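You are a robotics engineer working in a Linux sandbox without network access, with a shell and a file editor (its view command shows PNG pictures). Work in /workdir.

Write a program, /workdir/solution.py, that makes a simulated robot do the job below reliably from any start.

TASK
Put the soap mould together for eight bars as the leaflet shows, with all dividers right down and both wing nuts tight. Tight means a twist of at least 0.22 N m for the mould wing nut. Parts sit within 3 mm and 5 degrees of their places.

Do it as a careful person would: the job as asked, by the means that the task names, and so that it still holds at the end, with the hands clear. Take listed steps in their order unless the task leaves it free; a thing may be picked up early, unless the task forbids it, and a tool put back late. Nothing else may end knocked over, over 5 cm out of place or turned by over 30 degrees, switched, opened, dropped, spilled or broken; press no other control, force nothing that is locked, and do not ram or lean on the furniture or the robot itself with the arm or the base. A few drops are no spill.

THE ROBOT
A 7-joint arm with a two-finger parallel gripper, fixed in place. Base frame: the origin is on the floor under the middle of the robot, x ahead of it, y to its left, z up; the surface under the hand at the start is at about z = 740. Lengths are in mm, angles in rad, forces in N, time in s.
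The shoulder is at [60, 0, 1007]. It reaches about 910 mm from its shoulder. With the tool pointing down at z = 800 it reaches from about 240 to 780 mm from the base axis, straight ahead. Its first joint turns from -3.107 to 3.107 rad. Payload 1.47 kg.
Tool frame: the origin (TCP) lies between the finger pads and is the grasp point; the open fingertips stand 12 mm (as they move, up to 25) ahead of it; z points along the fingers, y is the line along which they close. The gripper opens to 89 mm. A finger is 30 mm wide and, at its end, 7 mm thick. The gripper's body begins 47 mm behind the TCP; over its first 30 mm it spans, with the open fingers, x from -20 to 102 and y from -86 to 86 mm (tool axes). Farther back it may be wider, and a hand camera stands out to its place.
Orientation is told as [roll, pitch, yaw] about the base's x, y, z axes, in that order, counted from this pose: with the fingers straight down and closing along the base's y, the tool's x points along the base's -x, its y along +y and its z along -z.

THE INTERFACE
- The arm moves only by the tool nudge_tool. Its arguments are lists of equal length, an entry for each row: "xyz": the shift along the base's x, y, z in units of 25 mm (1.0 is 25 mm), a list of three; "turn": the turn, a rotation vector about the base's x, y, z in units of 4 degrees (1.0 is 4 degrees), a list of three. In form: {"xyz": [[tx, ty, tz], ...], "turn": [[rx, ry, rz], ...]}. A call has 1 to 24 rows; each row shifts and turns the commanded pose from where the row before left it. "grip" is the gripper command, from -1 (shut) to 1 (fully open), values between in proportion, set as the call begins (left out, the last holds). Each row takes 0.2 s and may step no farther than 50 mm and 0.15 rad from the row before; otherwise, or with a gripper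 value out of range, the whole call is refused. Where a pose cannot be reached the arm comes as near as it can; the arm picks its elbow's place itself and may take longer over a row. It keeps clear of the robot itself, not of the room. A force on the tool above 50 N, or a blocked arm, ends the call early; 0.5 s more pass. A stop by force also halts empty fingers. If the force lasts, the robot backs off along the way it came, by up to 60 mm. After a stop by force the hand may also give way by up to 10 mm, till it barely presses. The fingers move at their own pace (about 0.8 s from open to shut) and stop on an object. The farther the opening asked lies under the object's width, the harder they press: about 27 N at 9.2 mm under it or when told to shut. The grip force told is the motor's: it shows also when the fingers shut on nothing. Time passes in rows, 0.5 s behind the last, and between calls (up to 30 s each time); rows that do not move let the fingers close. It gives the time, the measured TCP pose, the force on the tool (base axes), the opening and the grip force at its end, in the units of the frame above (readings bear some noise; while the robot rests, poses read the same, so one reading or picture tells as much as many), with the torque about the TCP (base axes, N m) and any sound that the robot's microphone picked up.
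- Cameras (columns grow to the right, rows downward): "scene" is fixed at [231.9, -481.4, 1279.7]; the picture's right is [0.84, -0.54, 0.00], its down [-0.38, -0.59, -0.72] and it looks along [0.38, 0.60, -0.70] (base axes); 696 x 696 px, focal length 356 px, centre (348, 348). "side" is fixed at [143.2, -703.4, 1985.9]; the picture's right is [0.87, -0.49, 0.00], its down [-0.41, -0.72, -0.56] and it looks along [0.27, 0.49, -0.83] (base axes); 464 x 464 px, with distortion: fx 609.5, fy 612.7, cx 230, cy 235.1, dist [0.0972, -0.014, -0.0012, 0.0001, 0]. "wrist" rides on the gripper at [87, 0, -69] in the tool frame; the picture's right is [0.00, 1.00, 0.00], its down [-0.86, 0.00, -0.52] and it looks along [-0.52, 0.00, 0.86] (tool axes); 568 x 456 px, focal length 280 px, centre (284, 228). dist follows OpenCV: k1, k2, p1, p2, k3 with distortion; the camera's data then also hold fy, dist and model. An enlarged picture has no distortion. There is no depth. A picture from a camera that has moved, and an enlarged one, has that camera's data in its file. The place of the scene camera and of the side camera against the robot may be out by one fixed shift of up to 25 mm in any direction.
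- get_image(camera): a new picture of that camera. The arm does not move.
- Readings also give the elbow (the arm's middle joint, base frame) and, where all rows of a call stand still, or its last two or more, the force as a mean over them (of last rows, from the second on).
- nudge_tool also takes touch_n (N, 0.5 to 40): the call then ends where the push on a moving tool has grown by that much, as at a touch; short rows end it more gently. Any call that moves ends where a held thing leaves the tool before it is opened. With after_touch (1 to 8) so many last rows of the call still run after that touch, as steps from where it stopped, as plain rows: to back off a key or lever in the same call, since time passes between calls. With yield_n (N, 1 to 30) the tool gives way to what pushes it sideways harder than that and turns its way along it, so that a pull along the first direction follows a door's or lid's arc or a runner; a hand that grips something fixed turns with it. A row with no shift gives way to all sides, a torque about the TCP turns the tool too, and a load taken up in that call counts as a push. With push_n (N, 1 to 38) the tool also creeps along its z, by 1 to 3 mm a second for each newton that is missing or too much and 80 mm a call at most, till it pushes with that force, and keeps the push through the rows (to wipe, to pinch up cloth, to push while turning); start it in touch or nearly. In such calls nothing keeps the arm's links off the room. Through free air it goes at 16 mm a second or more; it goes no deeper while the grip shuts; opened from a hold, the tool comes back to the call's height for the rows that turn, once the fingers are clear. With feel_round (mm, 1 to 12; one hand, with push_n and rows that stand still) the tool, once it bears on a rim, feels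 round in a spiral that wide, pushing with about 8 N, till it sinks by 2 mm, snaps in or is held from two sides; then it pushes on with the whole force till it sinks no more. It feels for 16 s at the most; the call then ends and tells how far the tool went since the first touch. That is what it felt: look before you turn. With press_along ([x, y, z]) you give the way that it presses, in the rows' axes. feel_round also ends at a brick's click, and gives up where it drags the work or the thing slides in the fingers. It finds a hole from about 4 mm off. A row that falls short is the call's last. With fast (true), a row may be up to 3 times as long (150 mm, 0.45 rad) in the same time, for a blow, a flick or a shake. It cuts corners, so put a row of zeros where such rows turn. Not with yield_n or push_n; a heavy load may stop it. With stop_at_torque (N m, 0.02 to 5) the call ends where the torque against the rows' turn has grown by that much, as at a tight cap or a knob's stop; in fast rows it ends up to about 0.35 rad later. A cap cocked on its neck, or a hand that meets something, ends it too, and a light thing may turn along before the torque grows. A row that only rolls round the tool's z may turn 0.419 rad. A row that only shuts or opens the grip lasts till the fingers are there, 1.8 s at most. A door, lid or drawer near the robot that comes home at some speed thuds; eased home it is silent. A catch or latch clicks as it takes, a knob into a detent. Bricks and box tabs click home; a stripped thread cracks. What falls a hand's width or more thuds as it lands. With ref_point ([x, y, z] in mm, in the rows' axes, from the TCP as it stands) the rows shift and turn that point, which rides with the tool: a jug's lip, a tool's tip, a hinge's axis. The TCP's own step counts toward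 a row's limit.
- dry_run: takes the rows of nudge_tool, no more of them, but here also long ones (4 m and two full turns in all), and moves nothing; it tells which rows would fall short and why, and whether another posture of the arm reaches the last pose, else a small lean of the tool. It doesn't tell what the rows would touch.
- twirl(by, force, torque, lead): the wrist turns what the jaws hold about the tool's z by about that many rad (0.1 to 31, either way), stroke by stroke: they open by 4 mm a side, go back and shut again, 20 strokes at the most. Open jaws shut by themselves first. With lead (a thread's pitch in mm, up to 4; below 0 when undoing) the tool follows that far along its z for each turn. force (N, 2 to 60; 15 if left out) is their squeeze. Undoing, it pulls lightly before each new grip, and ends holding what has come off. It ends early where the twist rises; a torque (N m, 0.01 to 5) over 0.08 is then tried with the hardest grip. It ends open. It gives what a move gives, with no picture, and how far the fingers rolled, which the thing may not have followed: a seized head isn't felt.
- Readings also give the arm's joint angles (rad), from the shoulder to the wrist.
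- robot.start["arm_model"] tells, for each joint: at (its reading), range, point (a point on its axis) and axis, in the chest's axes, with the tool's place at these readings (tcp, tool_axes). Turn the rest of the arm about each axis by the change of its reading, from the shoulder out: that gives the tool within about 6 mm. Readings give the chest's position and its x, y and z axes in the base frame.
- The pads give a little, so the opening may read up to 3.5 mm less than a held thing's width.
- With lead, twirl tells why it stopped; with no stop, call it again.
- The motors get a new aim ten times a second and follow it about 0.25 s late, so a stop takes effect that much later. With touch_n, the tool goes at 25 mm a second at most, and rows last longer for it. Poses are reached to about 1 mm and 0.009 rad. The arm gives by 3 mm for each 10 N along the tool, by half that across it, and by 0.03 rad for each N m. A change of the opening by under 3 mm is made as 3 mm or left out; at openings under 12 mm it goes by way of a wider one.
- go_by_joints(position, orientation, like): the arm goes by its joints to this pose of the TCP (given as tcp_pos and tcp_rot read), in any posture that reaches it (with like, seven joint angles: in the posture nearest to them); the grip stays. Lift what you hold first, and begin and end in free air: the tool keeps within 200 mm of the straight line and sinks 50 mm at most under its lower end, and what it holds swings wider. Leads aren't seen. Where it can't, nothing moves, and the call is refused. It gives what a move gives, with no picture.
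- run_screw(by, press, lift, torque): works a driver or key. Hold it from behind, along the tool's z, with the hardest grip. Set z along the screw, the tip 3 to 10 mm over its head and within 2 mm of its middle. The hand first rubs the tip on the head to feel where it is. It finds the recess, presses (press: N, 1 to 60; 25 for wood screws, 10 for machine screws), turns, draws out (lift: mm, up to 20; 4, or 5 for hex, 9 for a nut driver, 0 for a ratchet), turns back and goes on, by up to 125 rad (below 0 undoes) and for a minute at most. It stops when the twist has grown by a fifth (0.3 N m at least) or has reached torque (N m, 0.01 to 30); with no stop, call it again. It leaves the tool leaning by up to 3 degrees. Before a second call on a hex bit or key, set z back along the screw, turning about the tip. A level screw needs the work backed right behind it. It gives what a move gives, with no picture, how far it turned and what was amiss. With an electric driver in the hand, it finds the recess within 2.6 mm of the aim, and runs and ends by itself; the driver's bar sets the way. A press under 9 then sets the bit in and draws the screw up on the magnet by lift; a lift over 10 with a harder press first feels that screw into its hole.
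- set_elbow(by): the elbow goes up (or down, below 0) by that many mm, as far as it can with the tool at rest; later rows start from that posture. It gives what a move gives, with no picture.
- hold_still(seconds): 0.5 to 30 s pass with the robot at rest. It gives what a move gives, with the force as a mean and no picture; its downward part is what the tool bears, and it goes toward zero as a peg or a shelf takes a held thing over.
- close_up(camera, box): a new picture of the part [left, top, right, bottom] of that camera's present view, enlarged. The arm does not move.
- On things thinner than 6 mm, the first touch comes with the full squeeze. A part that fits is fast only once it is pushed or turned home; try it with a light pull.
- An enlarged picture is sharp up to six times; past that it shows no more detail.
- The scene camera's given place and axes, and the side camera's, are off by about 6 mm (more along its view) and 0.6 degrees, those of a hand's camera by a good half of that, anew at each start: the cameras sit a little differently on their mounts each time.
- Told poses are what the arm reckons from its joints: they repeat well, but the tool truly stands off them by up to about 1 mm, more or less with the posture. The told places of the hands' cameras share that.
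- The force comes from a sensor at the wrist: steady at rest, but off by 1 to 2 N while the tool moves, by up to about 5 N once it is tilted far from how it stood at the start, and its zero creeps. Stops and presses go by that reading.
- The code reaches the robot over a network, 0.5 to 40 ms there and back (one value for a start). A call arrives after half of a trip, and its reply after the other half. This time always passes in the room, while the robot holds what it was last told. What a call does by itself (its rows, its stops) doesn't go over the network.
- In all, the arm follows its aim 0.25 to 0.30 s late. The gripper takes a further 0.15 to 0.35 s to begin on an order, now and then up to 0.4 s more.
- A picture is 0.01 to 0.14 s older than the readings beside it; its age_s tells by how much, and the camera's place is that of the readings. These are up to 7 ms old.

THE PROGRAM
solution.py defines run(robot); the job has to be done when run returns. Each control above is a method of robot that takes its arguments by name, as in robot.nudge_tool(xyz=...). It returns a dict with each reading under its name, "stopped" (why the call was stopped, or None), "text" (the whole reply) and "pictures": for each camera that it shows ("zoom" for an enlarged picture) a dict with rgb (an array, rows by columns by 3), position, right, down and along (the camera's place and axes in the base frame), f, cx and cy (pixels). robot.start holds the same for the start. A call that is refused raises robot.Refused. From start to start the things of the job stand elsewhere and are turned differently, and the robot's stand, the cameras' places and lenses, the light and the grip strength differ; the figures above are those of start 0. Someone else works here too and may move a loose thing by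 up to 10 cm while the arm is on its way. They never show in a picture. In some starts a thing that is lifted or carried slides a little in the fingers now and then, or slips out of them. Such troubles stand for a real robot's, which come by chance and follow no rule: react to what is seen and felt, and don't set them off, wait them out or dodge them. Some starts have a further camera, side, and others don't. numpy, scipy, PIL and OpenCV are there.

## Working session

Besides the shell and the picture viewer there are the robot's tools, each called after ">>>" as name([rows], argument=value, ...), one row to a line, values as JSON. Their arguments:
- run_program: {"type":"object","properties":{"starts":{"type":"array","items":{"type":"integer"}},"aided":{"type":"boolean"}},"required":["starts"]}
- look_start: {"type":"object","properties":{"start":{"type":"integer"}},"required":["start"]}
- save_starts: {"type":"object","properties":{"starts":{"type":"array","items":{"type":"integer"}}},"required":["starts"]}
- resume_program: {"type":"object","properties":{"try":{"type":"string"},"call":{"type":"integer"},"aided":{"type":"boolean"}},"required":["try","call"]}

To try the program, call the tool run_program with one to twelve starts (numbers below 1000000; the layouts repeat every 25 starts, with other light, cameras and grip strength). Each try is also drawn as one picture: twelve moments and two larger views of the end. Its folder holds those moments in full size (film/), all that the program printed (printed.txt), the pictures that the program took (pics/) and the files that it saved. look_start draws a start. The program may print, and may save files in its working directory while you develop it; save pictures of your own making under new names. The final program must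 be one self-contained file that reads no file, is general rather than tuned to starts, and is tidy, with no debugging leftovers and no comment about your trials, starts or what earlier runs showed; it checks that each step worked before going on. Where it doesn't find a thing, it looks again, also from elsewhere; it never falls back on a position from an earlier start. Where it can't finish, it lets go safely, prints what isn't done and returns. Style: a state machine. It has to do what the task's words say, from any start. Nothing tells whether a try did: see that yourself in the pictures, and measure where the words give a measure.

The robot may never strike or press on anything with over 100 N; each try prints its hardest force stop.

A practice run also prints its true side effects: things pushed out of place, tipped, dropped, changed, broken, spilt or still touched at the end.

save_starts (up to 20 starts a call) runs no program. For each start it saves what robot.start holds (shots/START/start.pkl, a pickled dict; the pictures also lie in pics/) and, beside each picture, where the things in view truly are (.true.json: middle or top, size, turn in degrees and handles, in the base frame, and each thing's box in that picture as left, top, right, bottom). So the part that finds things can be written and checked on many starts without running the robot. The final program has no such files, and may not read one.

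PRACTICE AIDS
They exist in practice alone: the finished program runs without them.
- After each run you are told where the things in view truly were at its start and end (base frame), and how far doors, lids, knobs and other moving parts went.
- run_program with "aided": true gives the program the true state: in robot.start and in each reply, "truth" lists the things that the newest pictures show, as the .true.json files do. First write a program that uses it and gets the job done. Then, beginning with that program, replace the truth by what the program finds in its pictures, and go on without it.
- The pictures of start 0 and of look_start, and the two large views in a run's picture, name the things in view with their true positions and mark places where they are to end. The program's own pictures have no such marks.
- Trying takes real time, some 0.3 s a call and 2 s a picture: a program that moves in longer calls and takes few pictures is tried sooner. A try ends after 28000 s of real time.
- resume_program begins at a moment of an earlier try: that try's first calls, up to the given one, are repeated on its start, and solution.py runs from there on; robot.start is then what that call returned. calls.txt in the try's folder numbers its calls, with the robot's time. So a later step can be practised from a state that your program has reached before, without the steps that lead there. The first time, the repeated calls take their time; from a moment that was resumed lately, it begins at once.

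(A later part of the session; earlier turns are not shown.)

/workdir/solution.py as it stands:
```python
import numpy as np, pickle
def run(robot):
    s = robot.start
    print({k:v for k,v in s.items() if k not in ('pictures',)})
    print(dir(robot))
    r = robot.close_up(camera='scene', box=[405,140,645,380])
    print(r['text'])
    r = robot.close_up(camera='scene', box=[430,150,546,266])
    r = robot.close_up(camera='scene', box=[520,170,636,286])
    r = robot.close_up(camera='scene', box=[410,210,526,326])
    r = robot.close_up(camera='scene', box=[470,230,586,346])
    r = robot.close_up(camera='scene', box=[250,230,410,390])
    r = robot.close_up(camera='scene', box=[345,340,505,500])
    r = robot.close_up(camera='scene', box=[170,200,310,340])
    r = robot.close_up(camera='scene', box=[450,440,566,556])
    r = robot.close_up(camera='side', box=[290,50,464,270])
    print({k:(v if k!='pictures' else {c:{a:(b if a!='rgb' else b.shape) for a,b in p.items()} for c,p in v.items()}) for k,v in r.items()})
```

View /workdir/runs/002_start0/pics/001_zoom.png

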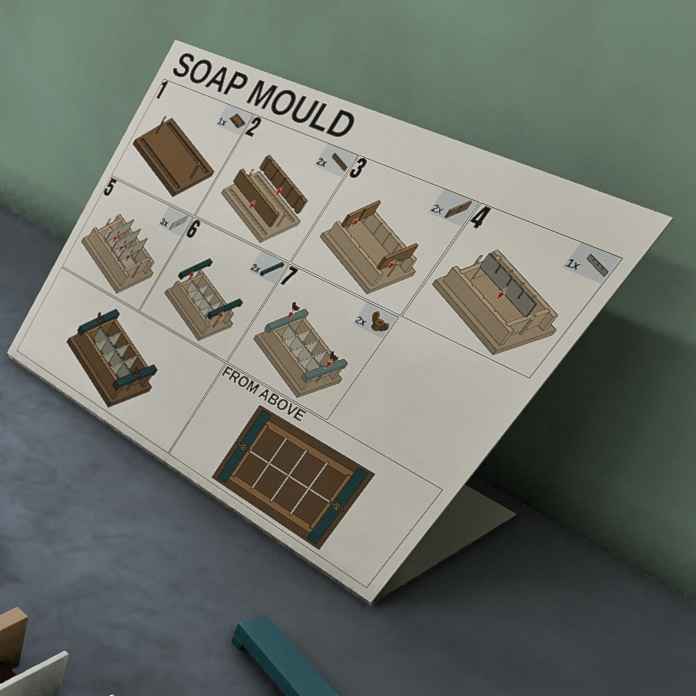

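View /workdir/runs/002_start0/pics/002_zoom.png

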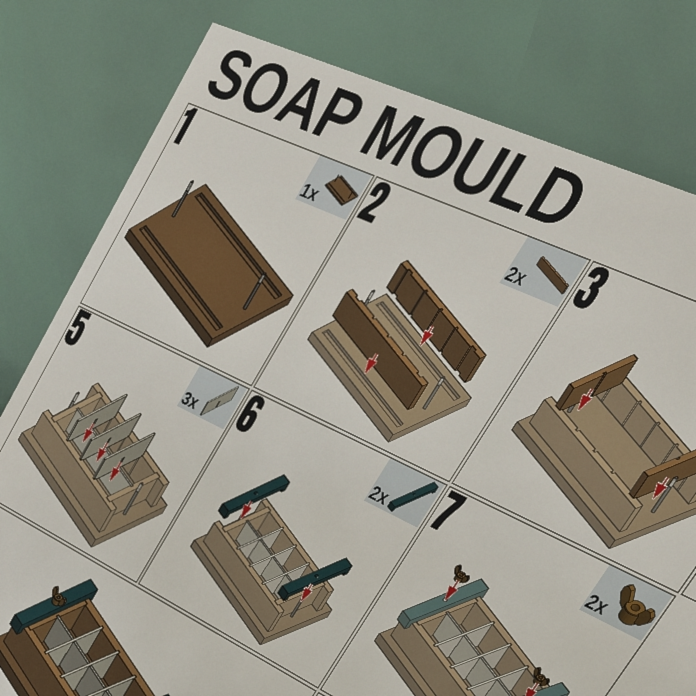

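View /workdir/runs/002_start0/pics/003_zoom.png

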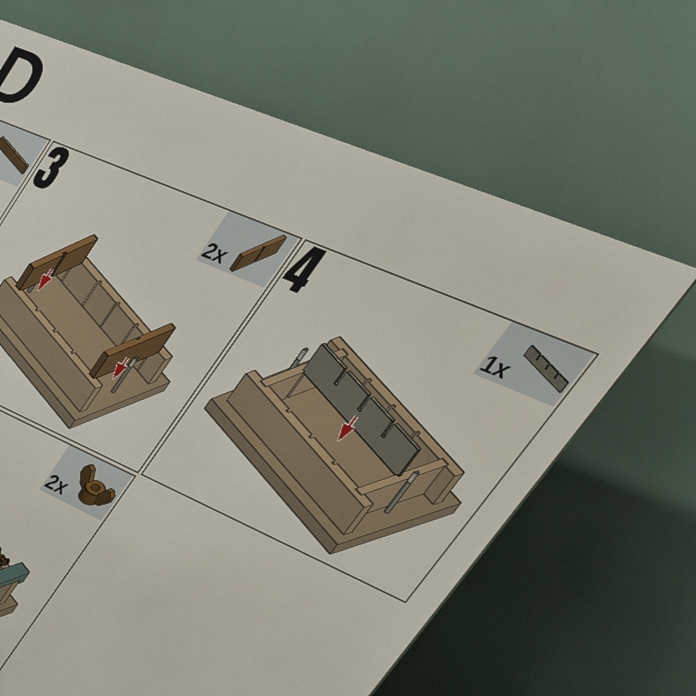

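View /workdir/runs/002_start0/pics/004_zoom.png

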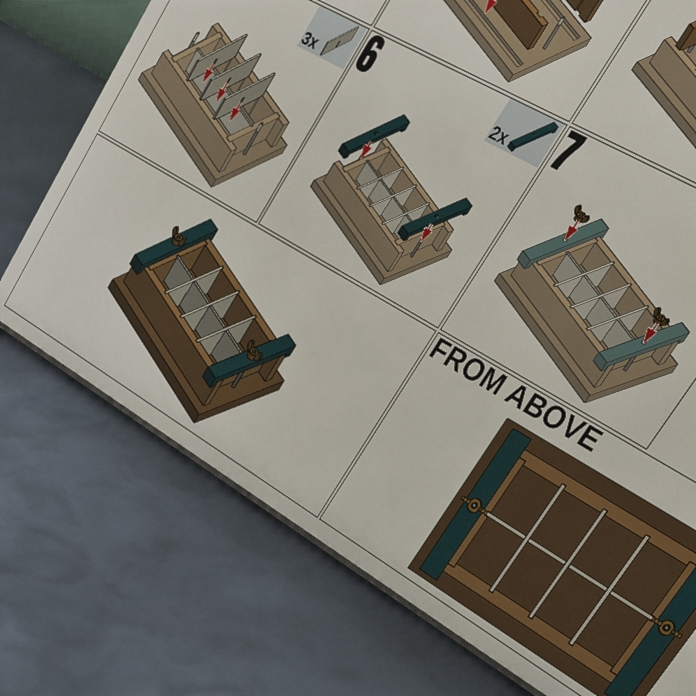

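View /workdir/runs/002_start0/pics/005_zoom.png

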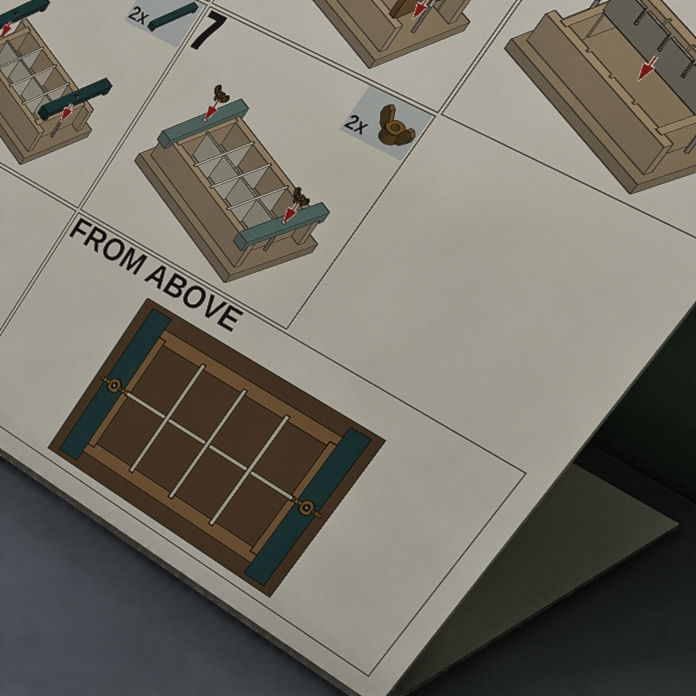

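View /workdir/runs/002_start0/pics/006_zoom.png

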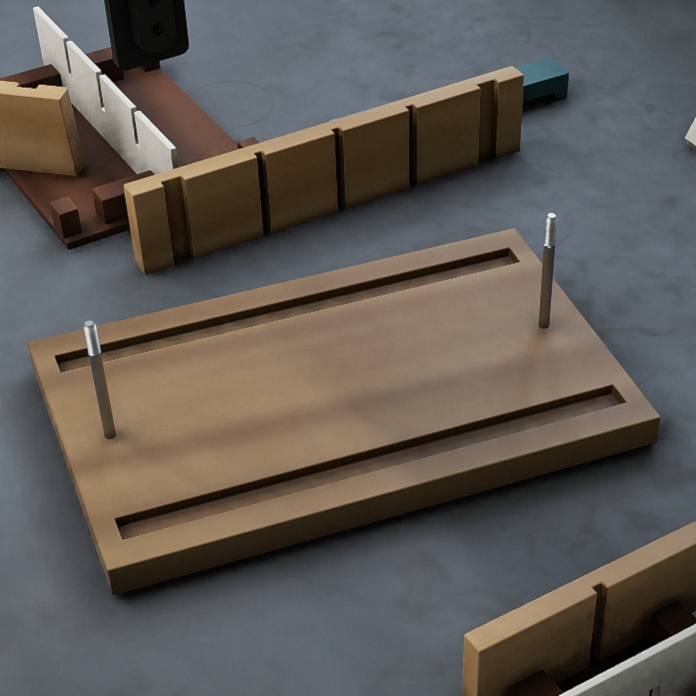

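View /workdir/runs/002_start0/pics/007_zoom.png

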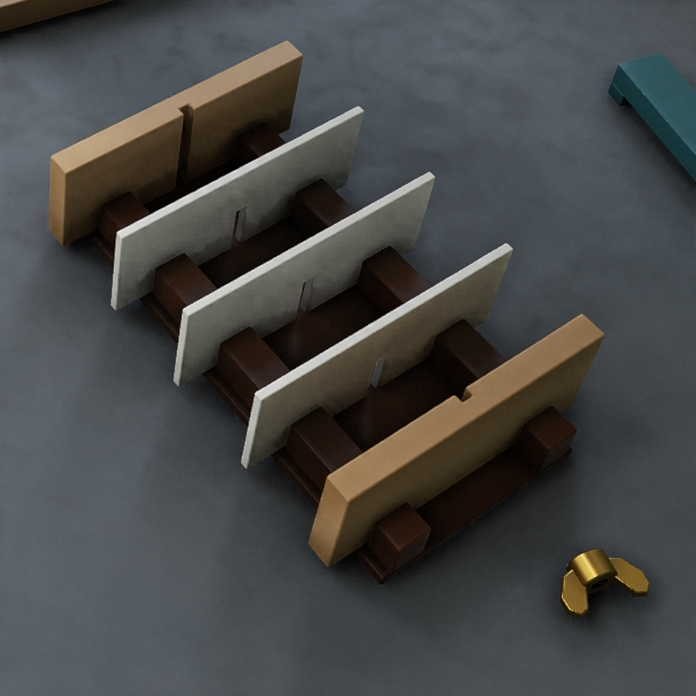

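View /workdir/runs/002_start0/pics/008_zoom.png

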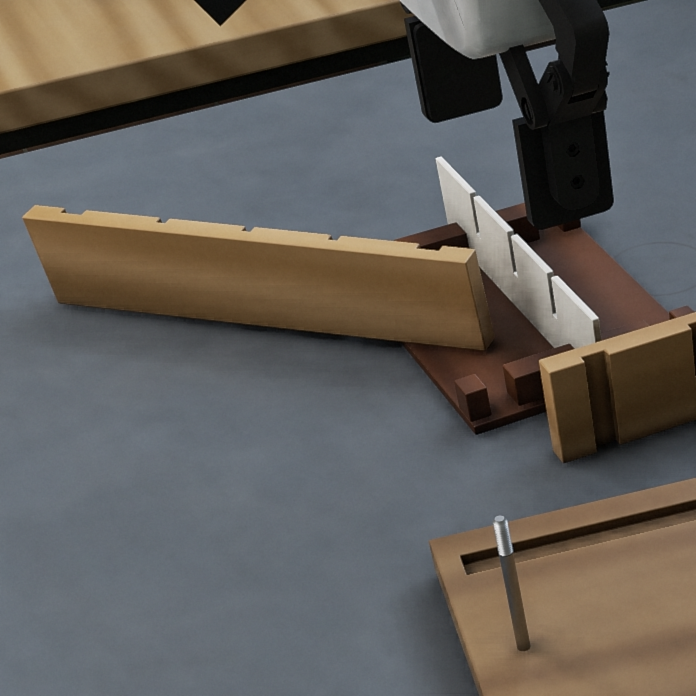

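View /workdir/runs/002_start0/pics/009_zoom.png

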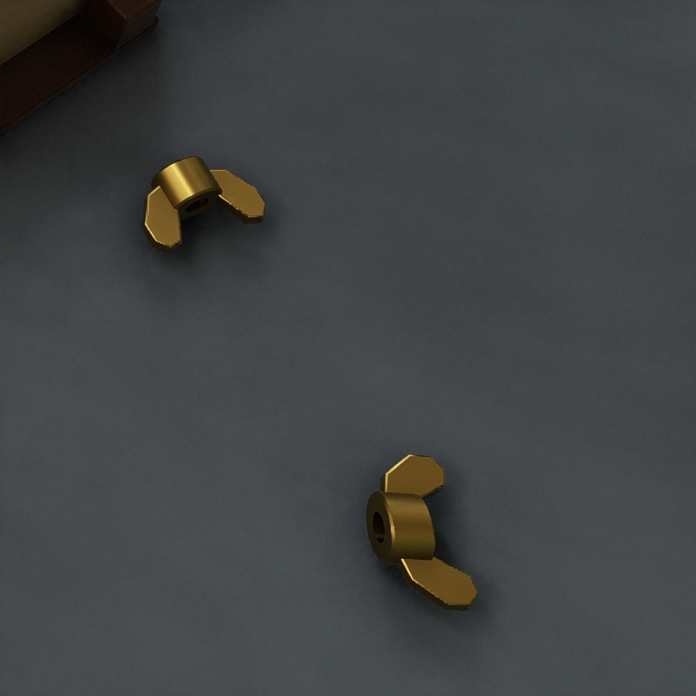

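```bash
cd /workdir; cat > show_truth.py <<'EOF'
import json, sys, pickle, glob, os
for s in map(int, sys.argv[1:]):
    things = {}
    for f in glob.glob(f'shots/{s}/pics/*.true.json'):
        for t in json.load(open(f))['things']:
            things[(t['name'], tuple(t['centre']))] = t
    st = pickle.load(open(f'shots/{s}/start.pkl','rb'))
    print('== start', s, 'tcp', st['tcp_pos'], st['tcp_rot'], 'chest', st['chest position'], list(st['pictures']), 'scene', st['pictures']['scene']['position'], st['pictures']['scene']['f'], st['pictures']['scene']['rgb'].shape, st['pictures']['wrist']['f'], st['pictures']['wrist']['rgb'].shape)
    for k,t in sorted(things.items()):
        print('   ', t['name'], t['centre'], t['size'], t['yaw'], t['tilt'], t['foot_top_z'])
EOF
python3 show_truth.py 1 2 3 4 5 6 7 8 9 10 11
```

```text
== start 1 tcp [392.9, 119.5, 1082.6] [0.0, 0.0, 0.0] chest [-0.0, -0.1, 1007.0] ['scene', 'wrist', 'side'] scene [ 233.5 -482.3 1279.9] 283.5 (696, 696, 3) 280.3 (456, 568, 3)
    cross divider [535.0, -319.0, 771.0] [129.0, 4.0, 50.0] 0.0 0 [746.0, 796.0]
    cross divider [535.0, -275.0, 771.0] [129.0, 4.0, 50.0] 0.0 0 [746.0, 796.0]
    cross divider [535.0, -231.0, 771.0] [129.0, 4.0, 50.0] 0.0 0 [746.0, 796.0]
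    long divider [535.0, 332.0, 771.0] [210.0, 4.0, 50.0] -90.0 0 [746.0, 796.0]
    long mould side [381.0, 279.0, 772.0] [268.0, 14.0, 56.0] -152.0 2 [740.0, 803.0]
    long mould side [729.0, 339.0, 768.0] [268.0, 14.0, 56.0] -100.0 0 [740.0, 796.0]
    mould wing nut [477.0, -424.0, 749.0] [34.0, 16.0, 19.0] 20.0 0 [740.0, 759.0]
    mould wing nut [530.0, -491.0, 748.0] [34.0, 16.0, 19.0] 10.0 90 [740.0, 756.0]
    short mould end [535.0, -363.0, 771.0] [129.0, 12.0, 50.0] 0.0 0 [746.0, 796.0]
    short mould end [535.0, -187.0, 771.0] [129.0, 12.0, 50.0] -180.0 0 [746.0, 796.0]
    soap mould base [590.0, -1.0, 786.0] [292.0, 184.0, 93.0] 30.0 0 [740.0, 833.0]
    teal clamp bar [636.0, 307.0, 750.0] [172.0, 24.0, 20.0] -93.0 0 [740.0, 760.0]
    teal clamp bar [708.0, -234.0, 750.0] [172.0, 24.0, 20.0] -165.0 0 [740.0, 760.0]
== start 2 tcp [450.7, -144.6, 1081.5] [0.002, 0.0, 0.002] chest [-0.2, 0.1, 1006.9] ['scene', 'wrist', 'side'] scene [  62.3 -484.2 1437.8] 353.3 (696, 696, 3) 280.3 (456, 568, 3)
    cross divider [535.0, -319.0, 771.0] [129.0, 4.0, 50.0] 0.0 0 [746.0, 796.0]
    cross divider [535.0, -275.0, 771.0] [129.0, 4.0, 50.0] 0.0 0 [746.0, 796.0]
    cross divider [535.0, -231.0, 771.0] [129.0, 4.0, 50.0] 0.0 0 [746.0, 796.0]
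    long divider [535.0, 332.0, 771.0] [210.0, 4.0, 50.0] -90.0 0 [746.0, 796.0]
    long mould side [354.0, 214.0, 768.0] [268.0, 14.0, 56.0] -118.0 0 [740.0, 796.0]
    long mould side [485.0, 332.0, 774.0] [268.0, 14.0, 56.0] -90.0 0 [746.0, 802.0]
    mould wing nut [395.0, -508.0, 748.0] [34.0, 16.0, 19.0] -56.0 90 [740.0, 756.0]
    mould wing nut [600.0, -423.0, 748.0] [34.0, 16.0, 19.0] -49.0 90 [740.0, 756.0]
    short mould end [535.0, -363.0, 771.0] [129.0, 12.0, 50.0] 0.0 0 [746.0, 796.0]
    short mould end [535.0, -187.0, 771.0] [129.0, 12.0, 50.0] -180.0 0 [746.0, 796.0]
    soap mould base [586.0, 31.0, 786.0] [292.0, 184.0, 93.0] -87.0 0 [740.0, 833.0]
    teal clamp bar [672.0, -227.0, 750.0] [172.0, 24.0, 20.0] -84.0 0 [740.0, 760.0]
    teal clamp bar [780.0, 247.0, 750.0] [172.0, 24.0, 20.0] 19.0 0 [740.0, 760.0]
== start 3 tcp [443.1, 298.0, 999.1] [0.002, 0.0, -0.003] chest [-0.0, 0.1, 1007.0] ['scene', 'wrist', 'side'] scene [ 406.5 -480.5 1438.2] 261.0 (696, 696, 3) 280.3 (456, 568, 3)
    cross divider [585.0, -219.0, 771.0] [129.0, 4.0, 50.0] 0.0 0 [746.0, 796.0]
    cross divider [585.0, -175.0, 771.0] [129.0, 4.0, 50.0] 0.0 0 [746.0, 796.0]
    cross divider [585.0, -131.0, 771.0] [129.0, 4.0, 50.0] 0.0 0 [746.0, 796.0]
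    long divider [585.0, 432.0, 771.0] [210.0, 4.0, 50.0] -90.0 0 [746.0, 796.0]
    long mould side [437.0, 350.0, 768.0] [268.0, 14.0, 56.0] -97.0 0 [740.0, 796.0]
    long mould side [635.0, 432.0, 774.0] [268.0, 14.0, 56.0] 90.0 0 [746.0, 802.0]
    mould wing nut [597.0, -394.0, 748.0] [34.0, 16.0, 19.0] -18.0 90 [740.0, 756.0]
    mould wing nut [597.0, -295.0, 747.0] [34.0, 16.0, 19.0] -167.0 90 [735.0, 760.0]
    short mould end [585.0, -263.0, 771.0] [129.0, 12.0, 50.0] 0.0 0 [746.0, 796.0]
    short mould end [585.0, -87.0, 771.0] [129.0, 12.0, 50.0] -180.0 0 [746.0, 796.0]
    soap mould base [518.0, 84.0, 786.0] [292.0, 184.0, 93.0] 178.0 0 [740.0, 833.0]
    teal clamp bar [758.0, -153.0, 750.0] [172.0, 24.0, 20.0] 70.0 0 [740.0, 760.0]
    teal clamp bar [783.0, 211.0, 750.0] [172.0, 24.0, 20.0] -17.0 0 [740.0, 760.0]
== start 4 tcp [417.5, 51.5, 1071.8] [0.002, 0.0, 0.001] chest [-0.0, -0.1, 1006.7] ['scene', 'wrist', 'side'] scene [ 231.6 -481.9 1279.1] 282.7 (696, 696, 3) 280.3 (456, 568, 3)
    cross divider [535.0, -369.0, 771.0] [129.0, 4.0, 50.0] 0.0 0 [746.0, 796.0]
    cross divider [535.0, -325.0, 771.0] [129.0, 4.0, 50.0] 0.0 0 [746.0, 796.0]
    cross divider [535.0, -281.0, 771.0] [129.0, 4.0, 50.0] 0.0 0 [746.0, 796.0]
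    long divider [535.0, 282.0, 771.0] [210.0, 4.0, 50.0] -90.0 0 [746.0, 796.0]
    long mould side [298.0, 240.0, 768.0] [268.0, 14.0, 56.0] 73.0 0 [740.0, 796.0]
    long mould side [585.0, 282.0, 774.0] [268.0, 14.0, 56.0] 90.0 0 [746.0, 802.0]
    mould wing nut [439.0, -454.0, 748.0] [34.0, 16.0, 19.0] -69.0 90 [740.0, 756.0]
    mould wing nut [514.0, -486.0, 748.0] [34.0, 16.0, 19.0] -3.0 90 [740.0, 756.0]
    short mould end [535.0, -413.0, 771.0] [129.0, 12.0, 50.0] 0.0 0 [746.0, 796.0]
    short mould end [535.0, -237.0, 771.0] [129.0, 12.0, 50.0] -180.0 0 [746.0, 796.0]
    soap mould base [566.0, 24.0, 786.0] [292.0, 184.0, 93.0] -175.0 0 [740.0, 833.0]
    teal clamp bar [723.0, 340.0, 750.0] [172.0, 24.0, 20.0] -34.0 0 [740.0, 760.0]
    teal clamp bar [735.0, -334.0, 750.0] [172.0, 24.0, 20.0] 106.0 0 [740.0, 760.0]
== start 5 tcp [450.3, -106.9, 1034.5] [0.0, 0.002, 0.002] chest [0.0, 0.0, 1007.2] ['scene', 'wrist', 'side'] scene [  57.4 -625.3 1444.3] 278.2 (696, 696, 3) 280.3 (456, 568, 3)
    cross divider [535.0, -319.0, 771.0] [129.0, 4.0, 50.0] 0.0 0 [746.0, 796.0]
    cross divider [535.0, -275.0, 771.0] [129.0, 4.0, 50.0] 0.0 0 [746.0, 796.0]
    cross divider [535.0, -231.0, 771.0] [129.0, 4.0, 50.0] 0.0 0 [746.0, 796.0]
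    long divider [535.0, 332.0, 771.0] [210.0, 4.0, 50.0] -90.0 0 [746.0, 796.0]
    long mould side [379.0, 68.0, 768.0] [268.0, 14.0, 56.0] -105.0 0 [740.0, 796.0]
    long mould side [435.0, 448.0, 768.0] [268.0, 14.0, 56.0] -120.0 0 [740.0, 796.0]
    mould wing nut [345.0, -333.0, 748.0] [34.0, 16.0, 19.0] 177.0 90 [740.0, 756.0]
    mould wing nut [398.0, -301.0, 748.0] [34.0, 16.0, 19.0] 9.0 90 [740.0, 756.0]
    short mould end [535.0, -363.0, 771.0] [129.0, 12.0, 50.0] 0.0 0 [746.0, 796.0]
    short mould end [535.0, -187.0, 771.0] [129.0, 12.0, 50.0] -180.0 0 [746.0, 796.0]
    soap mould base [602.0, 12.0, 786.0] [292.0, 184.0, 93.0] -5.0 0 [740.0, 833.0]
    teal clamp bar [767.0, 226.0, 750.0] [172.0, 24.0, 20.0] 74.0 0 [740.0, 760.0]
    teal clamp bar [845.0, -190.0, 750.0] [172.0, 24.0, 20.0] 20.0 0 [740.0, 760.0]
== start 6 tcp [470.7, -252.2, 998.5] [0.0, 0.0, 0.0] chest [0.0, -0.1, 1006.8] ['scene', 'wrist', 'side'] scene [  64.8 -481.8 1441.2] 285.8 (696, 696, 3) 280.3 (456, 568, 3)
    cross divider [535.0, -319.0, 771.0] [129.0, 4.0, 50.0] 0.0 0 [746.0, 796.0]
    cross divider [535.0, -275.0, 771.0] [129.0, 4.0, 50.0] 0.0 0 [746.0, 796.0]
    cross divider [535.0, -231.0, 771.0] [129.0, 4.0, 50.0] 0.0 0 [746.0, 796.0]
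    long divider [535.0, 332.0, 771.0] [210.0, 4.0, 50.0] -90.0 0 [746.0, 796.0]
    long mould side [286.0, 143.0, 768.0] [268.0, 14.0, 56.0] -67.0 0 [740.0, 796.0]
    long mould side [585.0, 332.0, 774.0] [268.0, 14.0, 56.0] 90.0 0 [746.0, 802.0]
    mould wing nut [441.0, -416.0, 748.0] [34.0, 16.0, 19.0] 148.0 90 [740.0, 756.0]
    mould wing nut [583.0, -480.0, 748.0] [34.0, 16.0, 19.0] -19.0 90 [740.0, 756.0]
    short mould end [535.0, -363.0, 771.0] [129.0, 12.0, 50.0] 0.0 0 [746.0, 796.0]
    short mould end [535.0, -187.0, 771.0] [129.0, 12.0, 50.0] -180.0 0 [746.0, 796.0]
    soap mould base [546.0, 3.0, 786.0] [292.0, 184.0, 93.0] 89.0 0 [740.0, 833.0]
    teal clamp bar [671.0, 317.0, 750.0] [172.0, 24.0, 20.0] -74.0 0 [740.0, 760.0]
    teal clamp bar [695.0, -182.0, 750.0] [172.0, 24.0, 20.0] 103.0 0 [740.0, 760.0]
== start 7 tcp [431.4, -314.7, 1031.3] [0.0, 0.0, 0.0] chest [-0.2, -0.0, 1007.0] ['scene', 'wrist', 'side'] scene [  66.2 -482.4 1441.8] 354.1 (696, 696, 3) 280.3 (456, 568, 3)
    cross divider [535.0, -269.0, 771.0] [129.0, 4.0, 50.0] 0.0 0 [746.0, 796.0]
    cross divider [535.0, -225.0, 771.0] [129.0, 4.0, 50.0] 0.0 0 [746.0, 796.0]
    cross divider [535.0, -181.0, 771.0] [129.0, 4.0, 50.0] 0.0 0 [746.0, 796.0]
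    long divider [535.0, 382.0, 771.0] [210.0, 4.0, 50.0] -90.0 0 [746.0, 796.0]
    long mould side [409.0, 212.0, 768.0] [268.0, 14.0, 56.0] -1.0 0 [740.0, 796.0]
    long mould side [409.0, 416.0, 768.0] [268.0, 14.0, 56.0] -119.0 0 [740.0, 796.0]
    mould wing nut [487.0, -409.0, 748.0] [34.0, 16.0, 19.0] -21.0 90 [740.0, 756.0]
    mould wing nut [589.0, -387.0, 748.0] [34.0, 16.0, 19.0] 143.0 90 [740.0, 756.0]
    short mould end [535.0, -313.0, 771.0] [129.0, 12.0, 50.0] 0.0 0 [746.0, 796.0]
    short mould end [535.0, -137.0, 771.0] [129.0, 12.0, 50.0] -180.0 0 [746.0, 796.0]
    soap mould base [395.0, 27.0, 786.0] [292.0, 184.0, 93.0] -24.0 0 [740.0, 833.0]
    teal clamp bar [722.0, -317.0, 750.0] [172.0, 24.0, 20.0] -124.0 0 [740.0, 760.0]
    teal clamp bar [759.0, 388.0, 750.0] [172.0, 24.0, 20.0] 16.0 0 [740.0, 760.0]
== start 8 tcp [443.0, 298.3, 1010.3] [-0.007, 0.0, 0.0] chest [-0.1, -0.1, 1006.9] ['scene', 'wrist', 'side'] scene [  63.4 -486.3 1437.1] 308.8 (696, 696, 3) 280.3 (456, 568, 3)
    cross divider [535.0, -119.0, 771.0] [129.0, 4.0, 50.0] 0.0 0 [746.0, 796.0]
    cross divider [535.0, -75.0, 771.0] [129.0, 4.0, 50.0] 0.0 0 [746.0, 796.0]
    cross divider [535.0, -31.0, 771.0] [129.0, 4.0, 50.0] 0.0 0 [746.0, 796.0]
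    long divider [535.0, 532.0, 771.0] [210.0, 4.0, 50.0] -90.0 0 [746.0, 796.0]
    long mould side [402.0, 368.0, 768.0] [268.0, 14.0, 56.0] -175.0 0 [740.0, 796.0]
    long mould side [585.0, 532.0, 774.0] [268.0, 14.0, 56.0] 90.0 0 [746.0, 802.0]
    mould wing nut [319.0, -240.0, 748.0] [34.0, 16.0, 19.0] -46.0 90 [740.0, 756.0]
    mould wing nut [731.0, -261.0, 748.0] [34.0, 16.0, 19.0] -88.0 90 [740.0, 756.0]
    short mould end [535.0, -163.0, 771.0] [129.0, 12.0, 50.0] 0.0 0 [746.0, 796.0]
    short mould end [535.0, 13.0, 771.0] [129.0, 12.0, 50.0] -180.0 0 [746.0, 796.0]
    soap mould base [484.0, 200.0, 786.0] [292.0, 184.0, 93.0] -167.0 0 [740.0, 833.0]
    teal clamp bar [664.0, -96.0, 750.0] [172.0, 24.0, 20.0] 73.0 0 [740.0, 760.0]
    teal clamp bar [740.0, 408.0, 750.0] [172.0, 24.0, 20.0] 56.0 0 [740.0, 760.0]
== start 9 tcp [440.4, -142.8, 1063.2] [0.0, 0.002, 0.002] chest [0.0, -0.1, 1007.2] ['scene', 'wrist', 'side'] scene [  63.9 -486.2 1437.4] 304.1 (696, 696, 3) 280.3 (456, 568, 3)
    cross divider [535.0, -269.0, 771.0] [129.0, 4.0, 50.0] 0.0 0 [746.0, 796.0]
    cross divider [535.0, -225.0, 771.0] [129.0, 4.0, 50.0] 0.0 0 [746.0, 796.0]
    cross divider [535.0, -181.0, 771.0] [129.0, 4.0, 50.0] 0.0 0 [746.0, 796.0]
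    long divider [535.0, 382.0, 771.0] [210.0, 4.0, 50.0] -90.0 0 [746.0, 796.0]
    long mould side [435.0, 406.0, 768.0] [268.0, 14.0, 56.0] -90.0 0 [740.0, 796.0]
    long mould side [585.0, 382.0, 774.0] [268.0, 14.0, 56.0] 90.0 0 [746.0, 802.0]
    mould wing nut [311.0, -374.0, 748.0] [34.0, 16.0, 19.0] -107.0 90 [740.0, 756.0]
    mould wing nut [345.0, -254.0, 748.0] [34.0, 16.0, 19.0] -106.0 90 [740.0, 756.0]
    short mould end [535.0, -313.0, 771.0] [129.0, 12.0, 50.0] 0.0 0 [746.0, 796.0]
    short mould end [535.0, -137.0, 771.0] [129.0, 12.0, 50.0] -180.0 0 [746.0, 796.0]
    soap mould base [446.0, 84.0, 786.0] [292.0, 184.0, 93.0] 4.0 0 [740.0, 833.0]
    teal clamp bar [673.0, 317.0, 750.0] [172.0, 24.0, 20.0] -86.0 0 [740.0, 760.0]
    teal clamp bar [825.0, -237.0, 750.0] [172.0, 24.0, 20.0] -151.0 0 [740.0, 760.0]
== start 10 tcp [396.2, -346.6, 1003.8] [0.0, 0.0, 0.0] chest [-0.2, 0.1, 1006.9] ['scene', 'wrist', 'side'] scene [  68.9 -481.8 1285.1] 343.1 (696, 696, 3) 280.3 (456, 568, 3)
    cross divider [535.0, -219.0, 771.0] [129.0, 4.0, 50.0] 0.0 0 [746.0, 796.0]
    cross divider [535.0, -175.0, 771.0] [129.0, 4.0, 50.0] 0.0 0 [746.0, 796.0]
    cross divider [535.0, -131.0, 771.0] [129.0, 4.0, 50.0] 0.0 0 [746.0, 796.0]
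    long divider [535.0, 432.0, 771.0] [210.0, 4.0, 50.0] -90.0 0 [746.0, 796.0]
    long mould side [392.0, 412.0, 768.0] [268.0, 14.0, 56.0] -55.0 0 [740.0, 796.0]
    long mould side [585.0, 432.0, 774.0] [268.0, 14.0, 56.0] 90.0 0 [746.0, 802.0]
    mould wing nut [502.0, -363.0, 748.0] [34.0, 16.0, 19.0] 96.0 90 [740.0, 756.0]
    mould wing nut [684.0, -255.0, 748.0] [34.0, 16.0, 19.0] 130.0 90 [740.0, 756.0]
    short mould end [535.0, -263.0, 771.0] [129.0, 12.0, 50.0] 0.0 0 [746.0, 796.0]
    short mould end [535.0, -87.0, 771.0] [129.0, 12.0, 50.0] -180.0 0 [746.0, 796.0]
    soap mould base [457.0, 117.0, 786.0] [292.0, 184.0, 93.0] -168.0 0 [740.0, 833.0]
    teal clamp bar [711.0, -161.0, 750.0] [172.0, 24.0, 20.0] 2.0 0 [740.0, 760.0]
    teal clamp bar [756.0, 399.0, 750.0] [172.0, 24.0, 20.0] -139.0 0 [740.0, 760.0]
== start 11 tcp [256.0, -286.8, 1019.2] [0.0, 0.0, 0.0] chest [-0.0, 0.1, 1007.1] ['scene', 'wrist', 'side'] scene [ 406.3 -482.7 1436.5] 275.7 (696, 696, 3) 280.3 (456, 568, 3)
    cross divider [535.0, -319.0, 771.0] [129.0, 4.0, 50.0] 0.0 0 [746.0, 796.0]
    cross divider [535.0, -275.0, 771.0] [129.0, 4.0, 50.0] 0.0 0 [746.0, 796.0]
    cross divider [535.0, -231.0, 771.0] [129.0, 4.0, 50.0] 0.0 0 [746.0, 796.0]
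    long divider [535.0, 332.0, 771.0] [210.0, 4.0, 50.0] -90.0 0 [746.0, 796.0]
    long mould side [406.0, 245.0, 768.0] [268.0, 14.0, 56.0] -101.0 0 [740.0, 796.0]
    long mould side [585.0, 332.0, 774.0] [268.0, 14.0, 56.0] 90.0 0 [746.0, 802.0]
    mould wing nut [464.0, -431.0, 748.0] [34.0, 16.0, 19.0] -34.0 90 [740.0, 756.0]
    mould wing nut [541.0, -472.0, 749.0] [34.0, 16.0, 19.0] -21.0 0 [740.0, 759.0]
    short mould end [535.0, -363.0, 771.0] [129.0, 12.0, 50.0] 0.0 0 [746.0, 796.0]
    short mould end [535.0, -187.0, 771.0] [129.0, 12.0, 50.0] -180.0 0 [746.0, 796.0]
    soap mould base [655.0, -10.0, 786.0] [292.0, 184.0, 93.0] 8.0 0 [740.0, 833.0]
    teal clamp bar [712.0, 243.0, 750.0] [172.0, 24.0, 20.0] -21.0 0 [740.0, 760.0]
    teal clamp bar [718.0, -301.0, 750.0] [172.0, 24.0, 20.0] -137.0 0 [740.0, 760.0]
```

```bash
cd /workdir; cat > mont.py <<'EOF'
import sys, cv2, numpy as np
def montage(files, out, cols=3, w=None):
    ims=[cv2.imread(f) for f in files]
    if w: ims=[cv2.resize(i,(w,int(i.shape[0]*w/i.shape[1])),interpolation=cv2.INTER_AREA) for i in ims]
    H=max(i.shape[0] for i in ims); W=max(i.shape[1] for i in ims)
    rows=(len(ims)+cols-1)//cols
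    M=np.zeros((H*rows,W*cols,3),np.uint8)
    for k,i in enumerate(ims):
        M[k//cols*H:k//cols*H+i.shape[0], k%cols*W:k%cols*W+i.shape[1]]=i
    cv2.imwrite(out,M)
if __name__=='__main__':
    montage(sys.argv[4:], sys.argv[1], int(sys.argv[2]), int(sys.argv[3]) or None)
EOF
mkdir -p tmp; python3 mont.py tmp/a.png 3 600 shots/{1,2,3,4,5,6}/pics/000_scene.png;  python3 mont.py tmp/b.png 3 600 shots/{7,8,9,10,11,0}/pics/000_scene.png; python3 mont.py tmp/c.png 4 450 shots/{0,1,2,3,4,5,6,7,8,9,10,11}/pics/000_wrist.png
```

```text
(no output)
```

View /workdir/tmp/a.png

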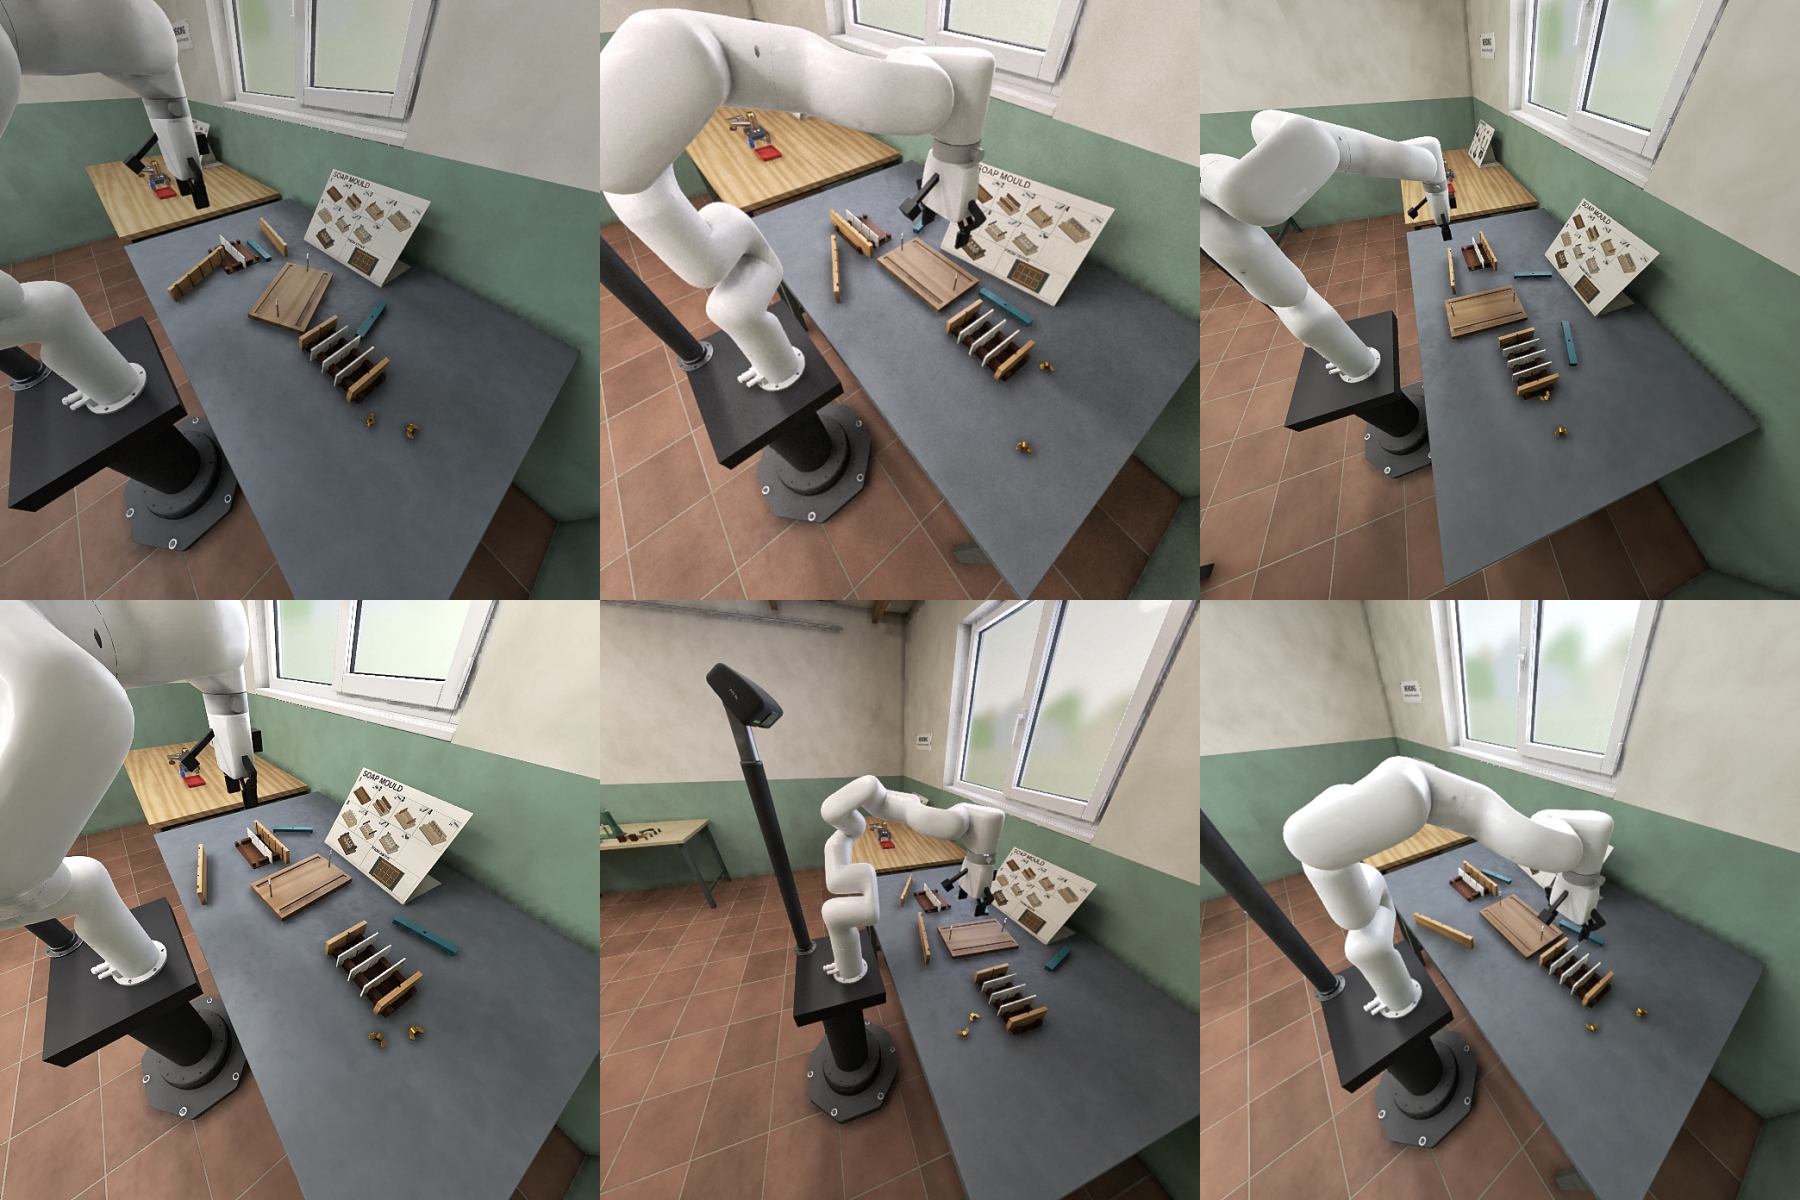

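View /workdir/tmp/c.png

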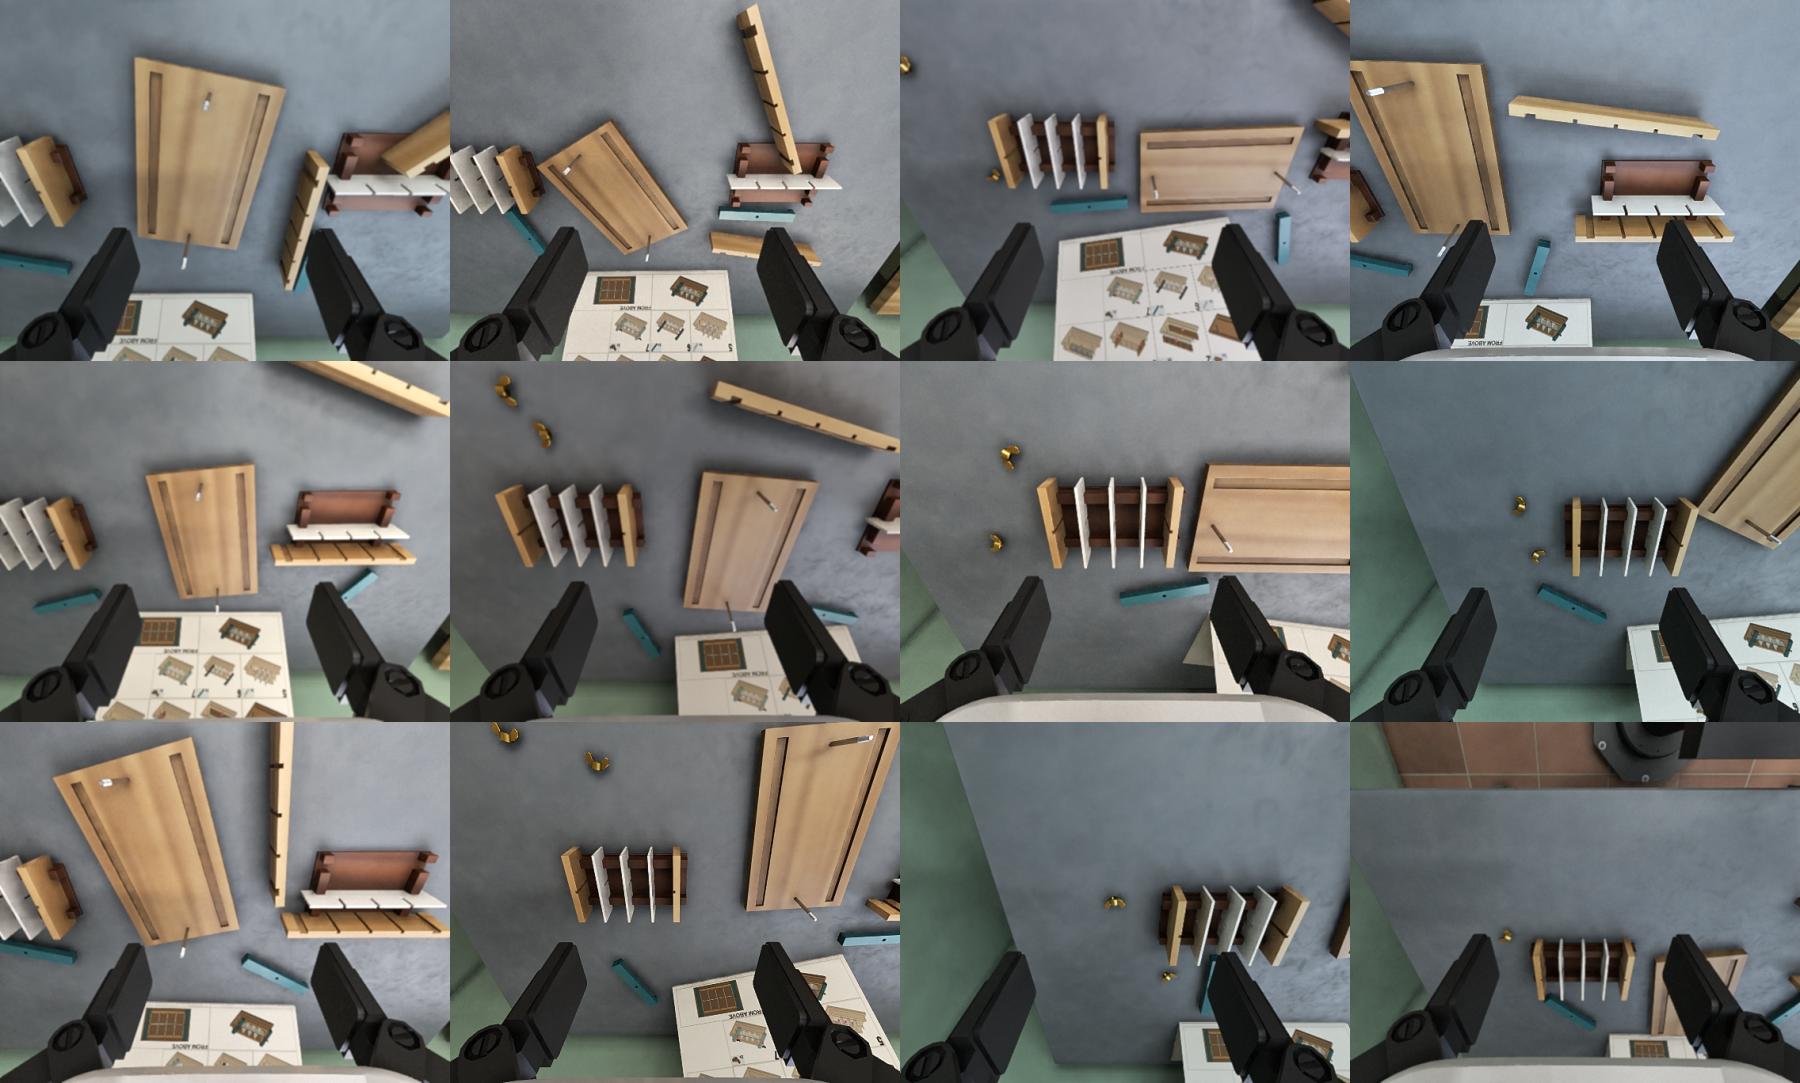

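```bash
cd /workdir; mkdir -p dev; cat > dev/x_base.py <<'EOF'
import numpy as np, pickle, time, math
from scipy.spatial.transform import Rotation as Rot
R0 = np.diag([-1.0, 1.0, -1.0])
def rv(v): return Rot.from_rotvec(np.asarray(v, float)).as_matrix()
def rlog(R): return Rot.from_matrix(R).as_rotvec()
def Rz(a): return rv([0,0,a])
def Ry(a): return rv([0,a,0])
def Rx(a): return rv([a,0,0])
def rpy2R(r): return Rot.from_euler('xyz', r).as_matrix() @ R0
def R2rpy(R): return Rot.from_matrix(R @ R0.T).as_euler('xyz')
D = math.pi/180
class Kin:
    def __init__(s, st):
        m = st['arm_model']; s.at=np.array(m['at']); s.rng=np.array(m['range'])
        c=np.array(st['chest position'])
        s.pt=np.array(m['point'])+c; s.ax=np.array(m['axis']); s.ax/=np.linalg.norm(s.ax,axis=1)[:,None]
        s.tcp=np.array(m['tcp'])+c; s.R=np.array(m['tool_axes']).T
    def fk(s,q):
        R=np.eye(3); t=np.zeros(3); P=[];A=[]
        for i in range(7):
            p=R@s.pt[i]+t; a=R@s.ax[i]; P.append(p);A.append(a)
            Q=rv(a*(q[i]-s.at[i])); R=Q@R; t=Q@(t-p)+p
        return R@s.tcp+t, R@s.R, np.array(P), np.array(A)
    def ik(s,p,R,q0,n=60):
        q=np.array(q0,float)
        for _ in range(n):
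            x,Rx_,P,A=s.fk(q)
            e=np.r_[p-x, 300*rlog(R@Rx_.T)]
            if np.linalg.norm(e)<.05: break
            J=np.r_[np.cross(A,x-P).T,300*A.T]
            dq=J.T@np.linalg.solve(J@J.T+100*np.eye(6),e)
            q=np.clip(q+dq*min(1,.4/np.abs(dq).max()),s.rng[:,0],s.rng[:,1])
        return q,np.linalg.norm(e)
class Arm:
    def __init__(s, robot):
        s.r=robot; s.up(robot.start); s.cp=s.p.copy(); s.cR=s.R.copy(); s.kin=Kin(robot.start); s.pics=[]
    def up(s,r):
        s.last=r
        if 'tcp_pos' in r:
            s.p=np.array(r['tcp_pos']); s.R=rpy2R(r['tcp_rot']); s.q=np.array(r['joint angles'])
        return r
    def move(s,p,R,step=45,rstep=.14,tail=0,**kw):
        p=np.array(p,float); d=p-s.cp; w=rlog(R@s.cR.T)
        n=max(1,int(math.ceil(max(np.linalg.norm(d)/step,np.linalg.norm(w)/rstep))))
        rows=[(d/n,w/n)]*n+[(np.zeros(3),np.zeros(3))]*tail
        for i in range(0,len(rows),24):
            ch=rows[i:i+24]
            r=s.up(s.r.nudge_tool(xyz=[(a/25).tolist() for a,b in ch],turn=[(b/(4*D)).tolist() for a,b in ch],**kw))
            if r['stopped']: break
        s.cp,s.cR=p,R
        if r['stopped']: s.cp,s.cR=s.p.copy(),s.R.copy()
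        return r
    def err(s): return np.round(s.p-s.cp,2), np.round(rlog(s.R@s.cR.T)/D,2)
    def joints(s,p,R,like):
        q,e=s.kin.ik(np.array(p,float),R,like)
        r=s.up(s.r.go_by_joints(position=list(map(float,p)),orientation=R2rpy(R).tolist(),like=q.tolist()))
        s.cp,s.cR=np.array(p,float),R
        return r
    def pic(s,cam='wrist',box=None,tag=''):
        r=s.r.get_image(camera=cam) if box is None else s.r.close_up(camera=cam,box=list(box))
        P=list(r['pictures'].values())[0]; P=dict(P); P['p']=s.p.copy(); P['R']=s.R.copy(); P['q']=s.q.copy(); P['tag']=tag; P['truth']=r.get('truth'); P['opening']=s.last.get('opening')
        s.pics.append(P); return P
    def save(s): pickle.dump(s.pics,open('pics.pkl','wb'))
def tool(yaw,pitch=0): return Rz(yaw*D)@R0@Ry(pitch*D)
EOF
cat > dev/x1.py <<'EOF'
def run(robot):
    a=Arm(robot)
    t=time.time()
    r=a.move(a.p+[0,0,50],a.R); print(r['text'], list(r), list(r['pictures']), time.time()-t)
    r=a.joints([480,60,1080],tool(180,31),[0,0,0,1.5,0,1.5,0]); print(r['text'], a.err())
    t=time.time(); r=robot.get_image(camera='wrist'); print(r['text'], time.time()-t)
    for y in (-300,60,380):
        r=a.move([520,y,1080],tool(180,31),tail=2); print(a.last['t'],a.err(),a.q,a.last['force'],a.last['wrist_torque']); a.pic(tag='survey')
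    for (p,yaw,pi) in [([529,79,930],169,0),([529,79,930],79,0),([529,79,930],20,0),([529,79,930],169,0),([529,79,930],259,0),([529,79,930],330,0),([529,79,950],259,31),([529,79,950],169,31),([529,79,950],79,31)]:
        r=a.move(p,tool(yaw,pi),tail=2); print(a.last['t'],a.err(),a.q,a.last['force'],a.last['wrist_torque'],r['stopped']); a.pic(tag='base')
    t=time.time(); P=a.pic(box=[0,0,284,228]); print(P['rgb'].shape,P['f'],P['cx'],P['cy'],time.time()-t)
    P=a.pic(box=[0,0,568,456]); print(P['rgb'].shape,P['f'],P['cx'],P['cy'])
    P=a.pic(box=[200,100,300,400]); print(P['rgb'].shape,P['f'],P['cx'],P['cy'])
    for d in ([.3,0,0],[.3,0,0],[.3,0,0],[0,.2,0],[0,.2,0],[-1,0,0],[0,0,-.5],[0,0,-.5]):
        r=a.move(a.cp+d,a.cR); print(d,a.last['t'],a.p,a.err())
    for d in (.1,.1,.1,-.3):
        r=a.move(a.cp,Rz(d*D)@a.cR); print(d,a.last['t'],a.last['tcp_rot'],a.err())
    print(robot.dry_run(xyz=[[20,0,0]],turn=[[0,0,0]]))
    a.save()
EOF
cat dev/x_base.py dev/x1.py > solution.py
```

```text
(no output)
```

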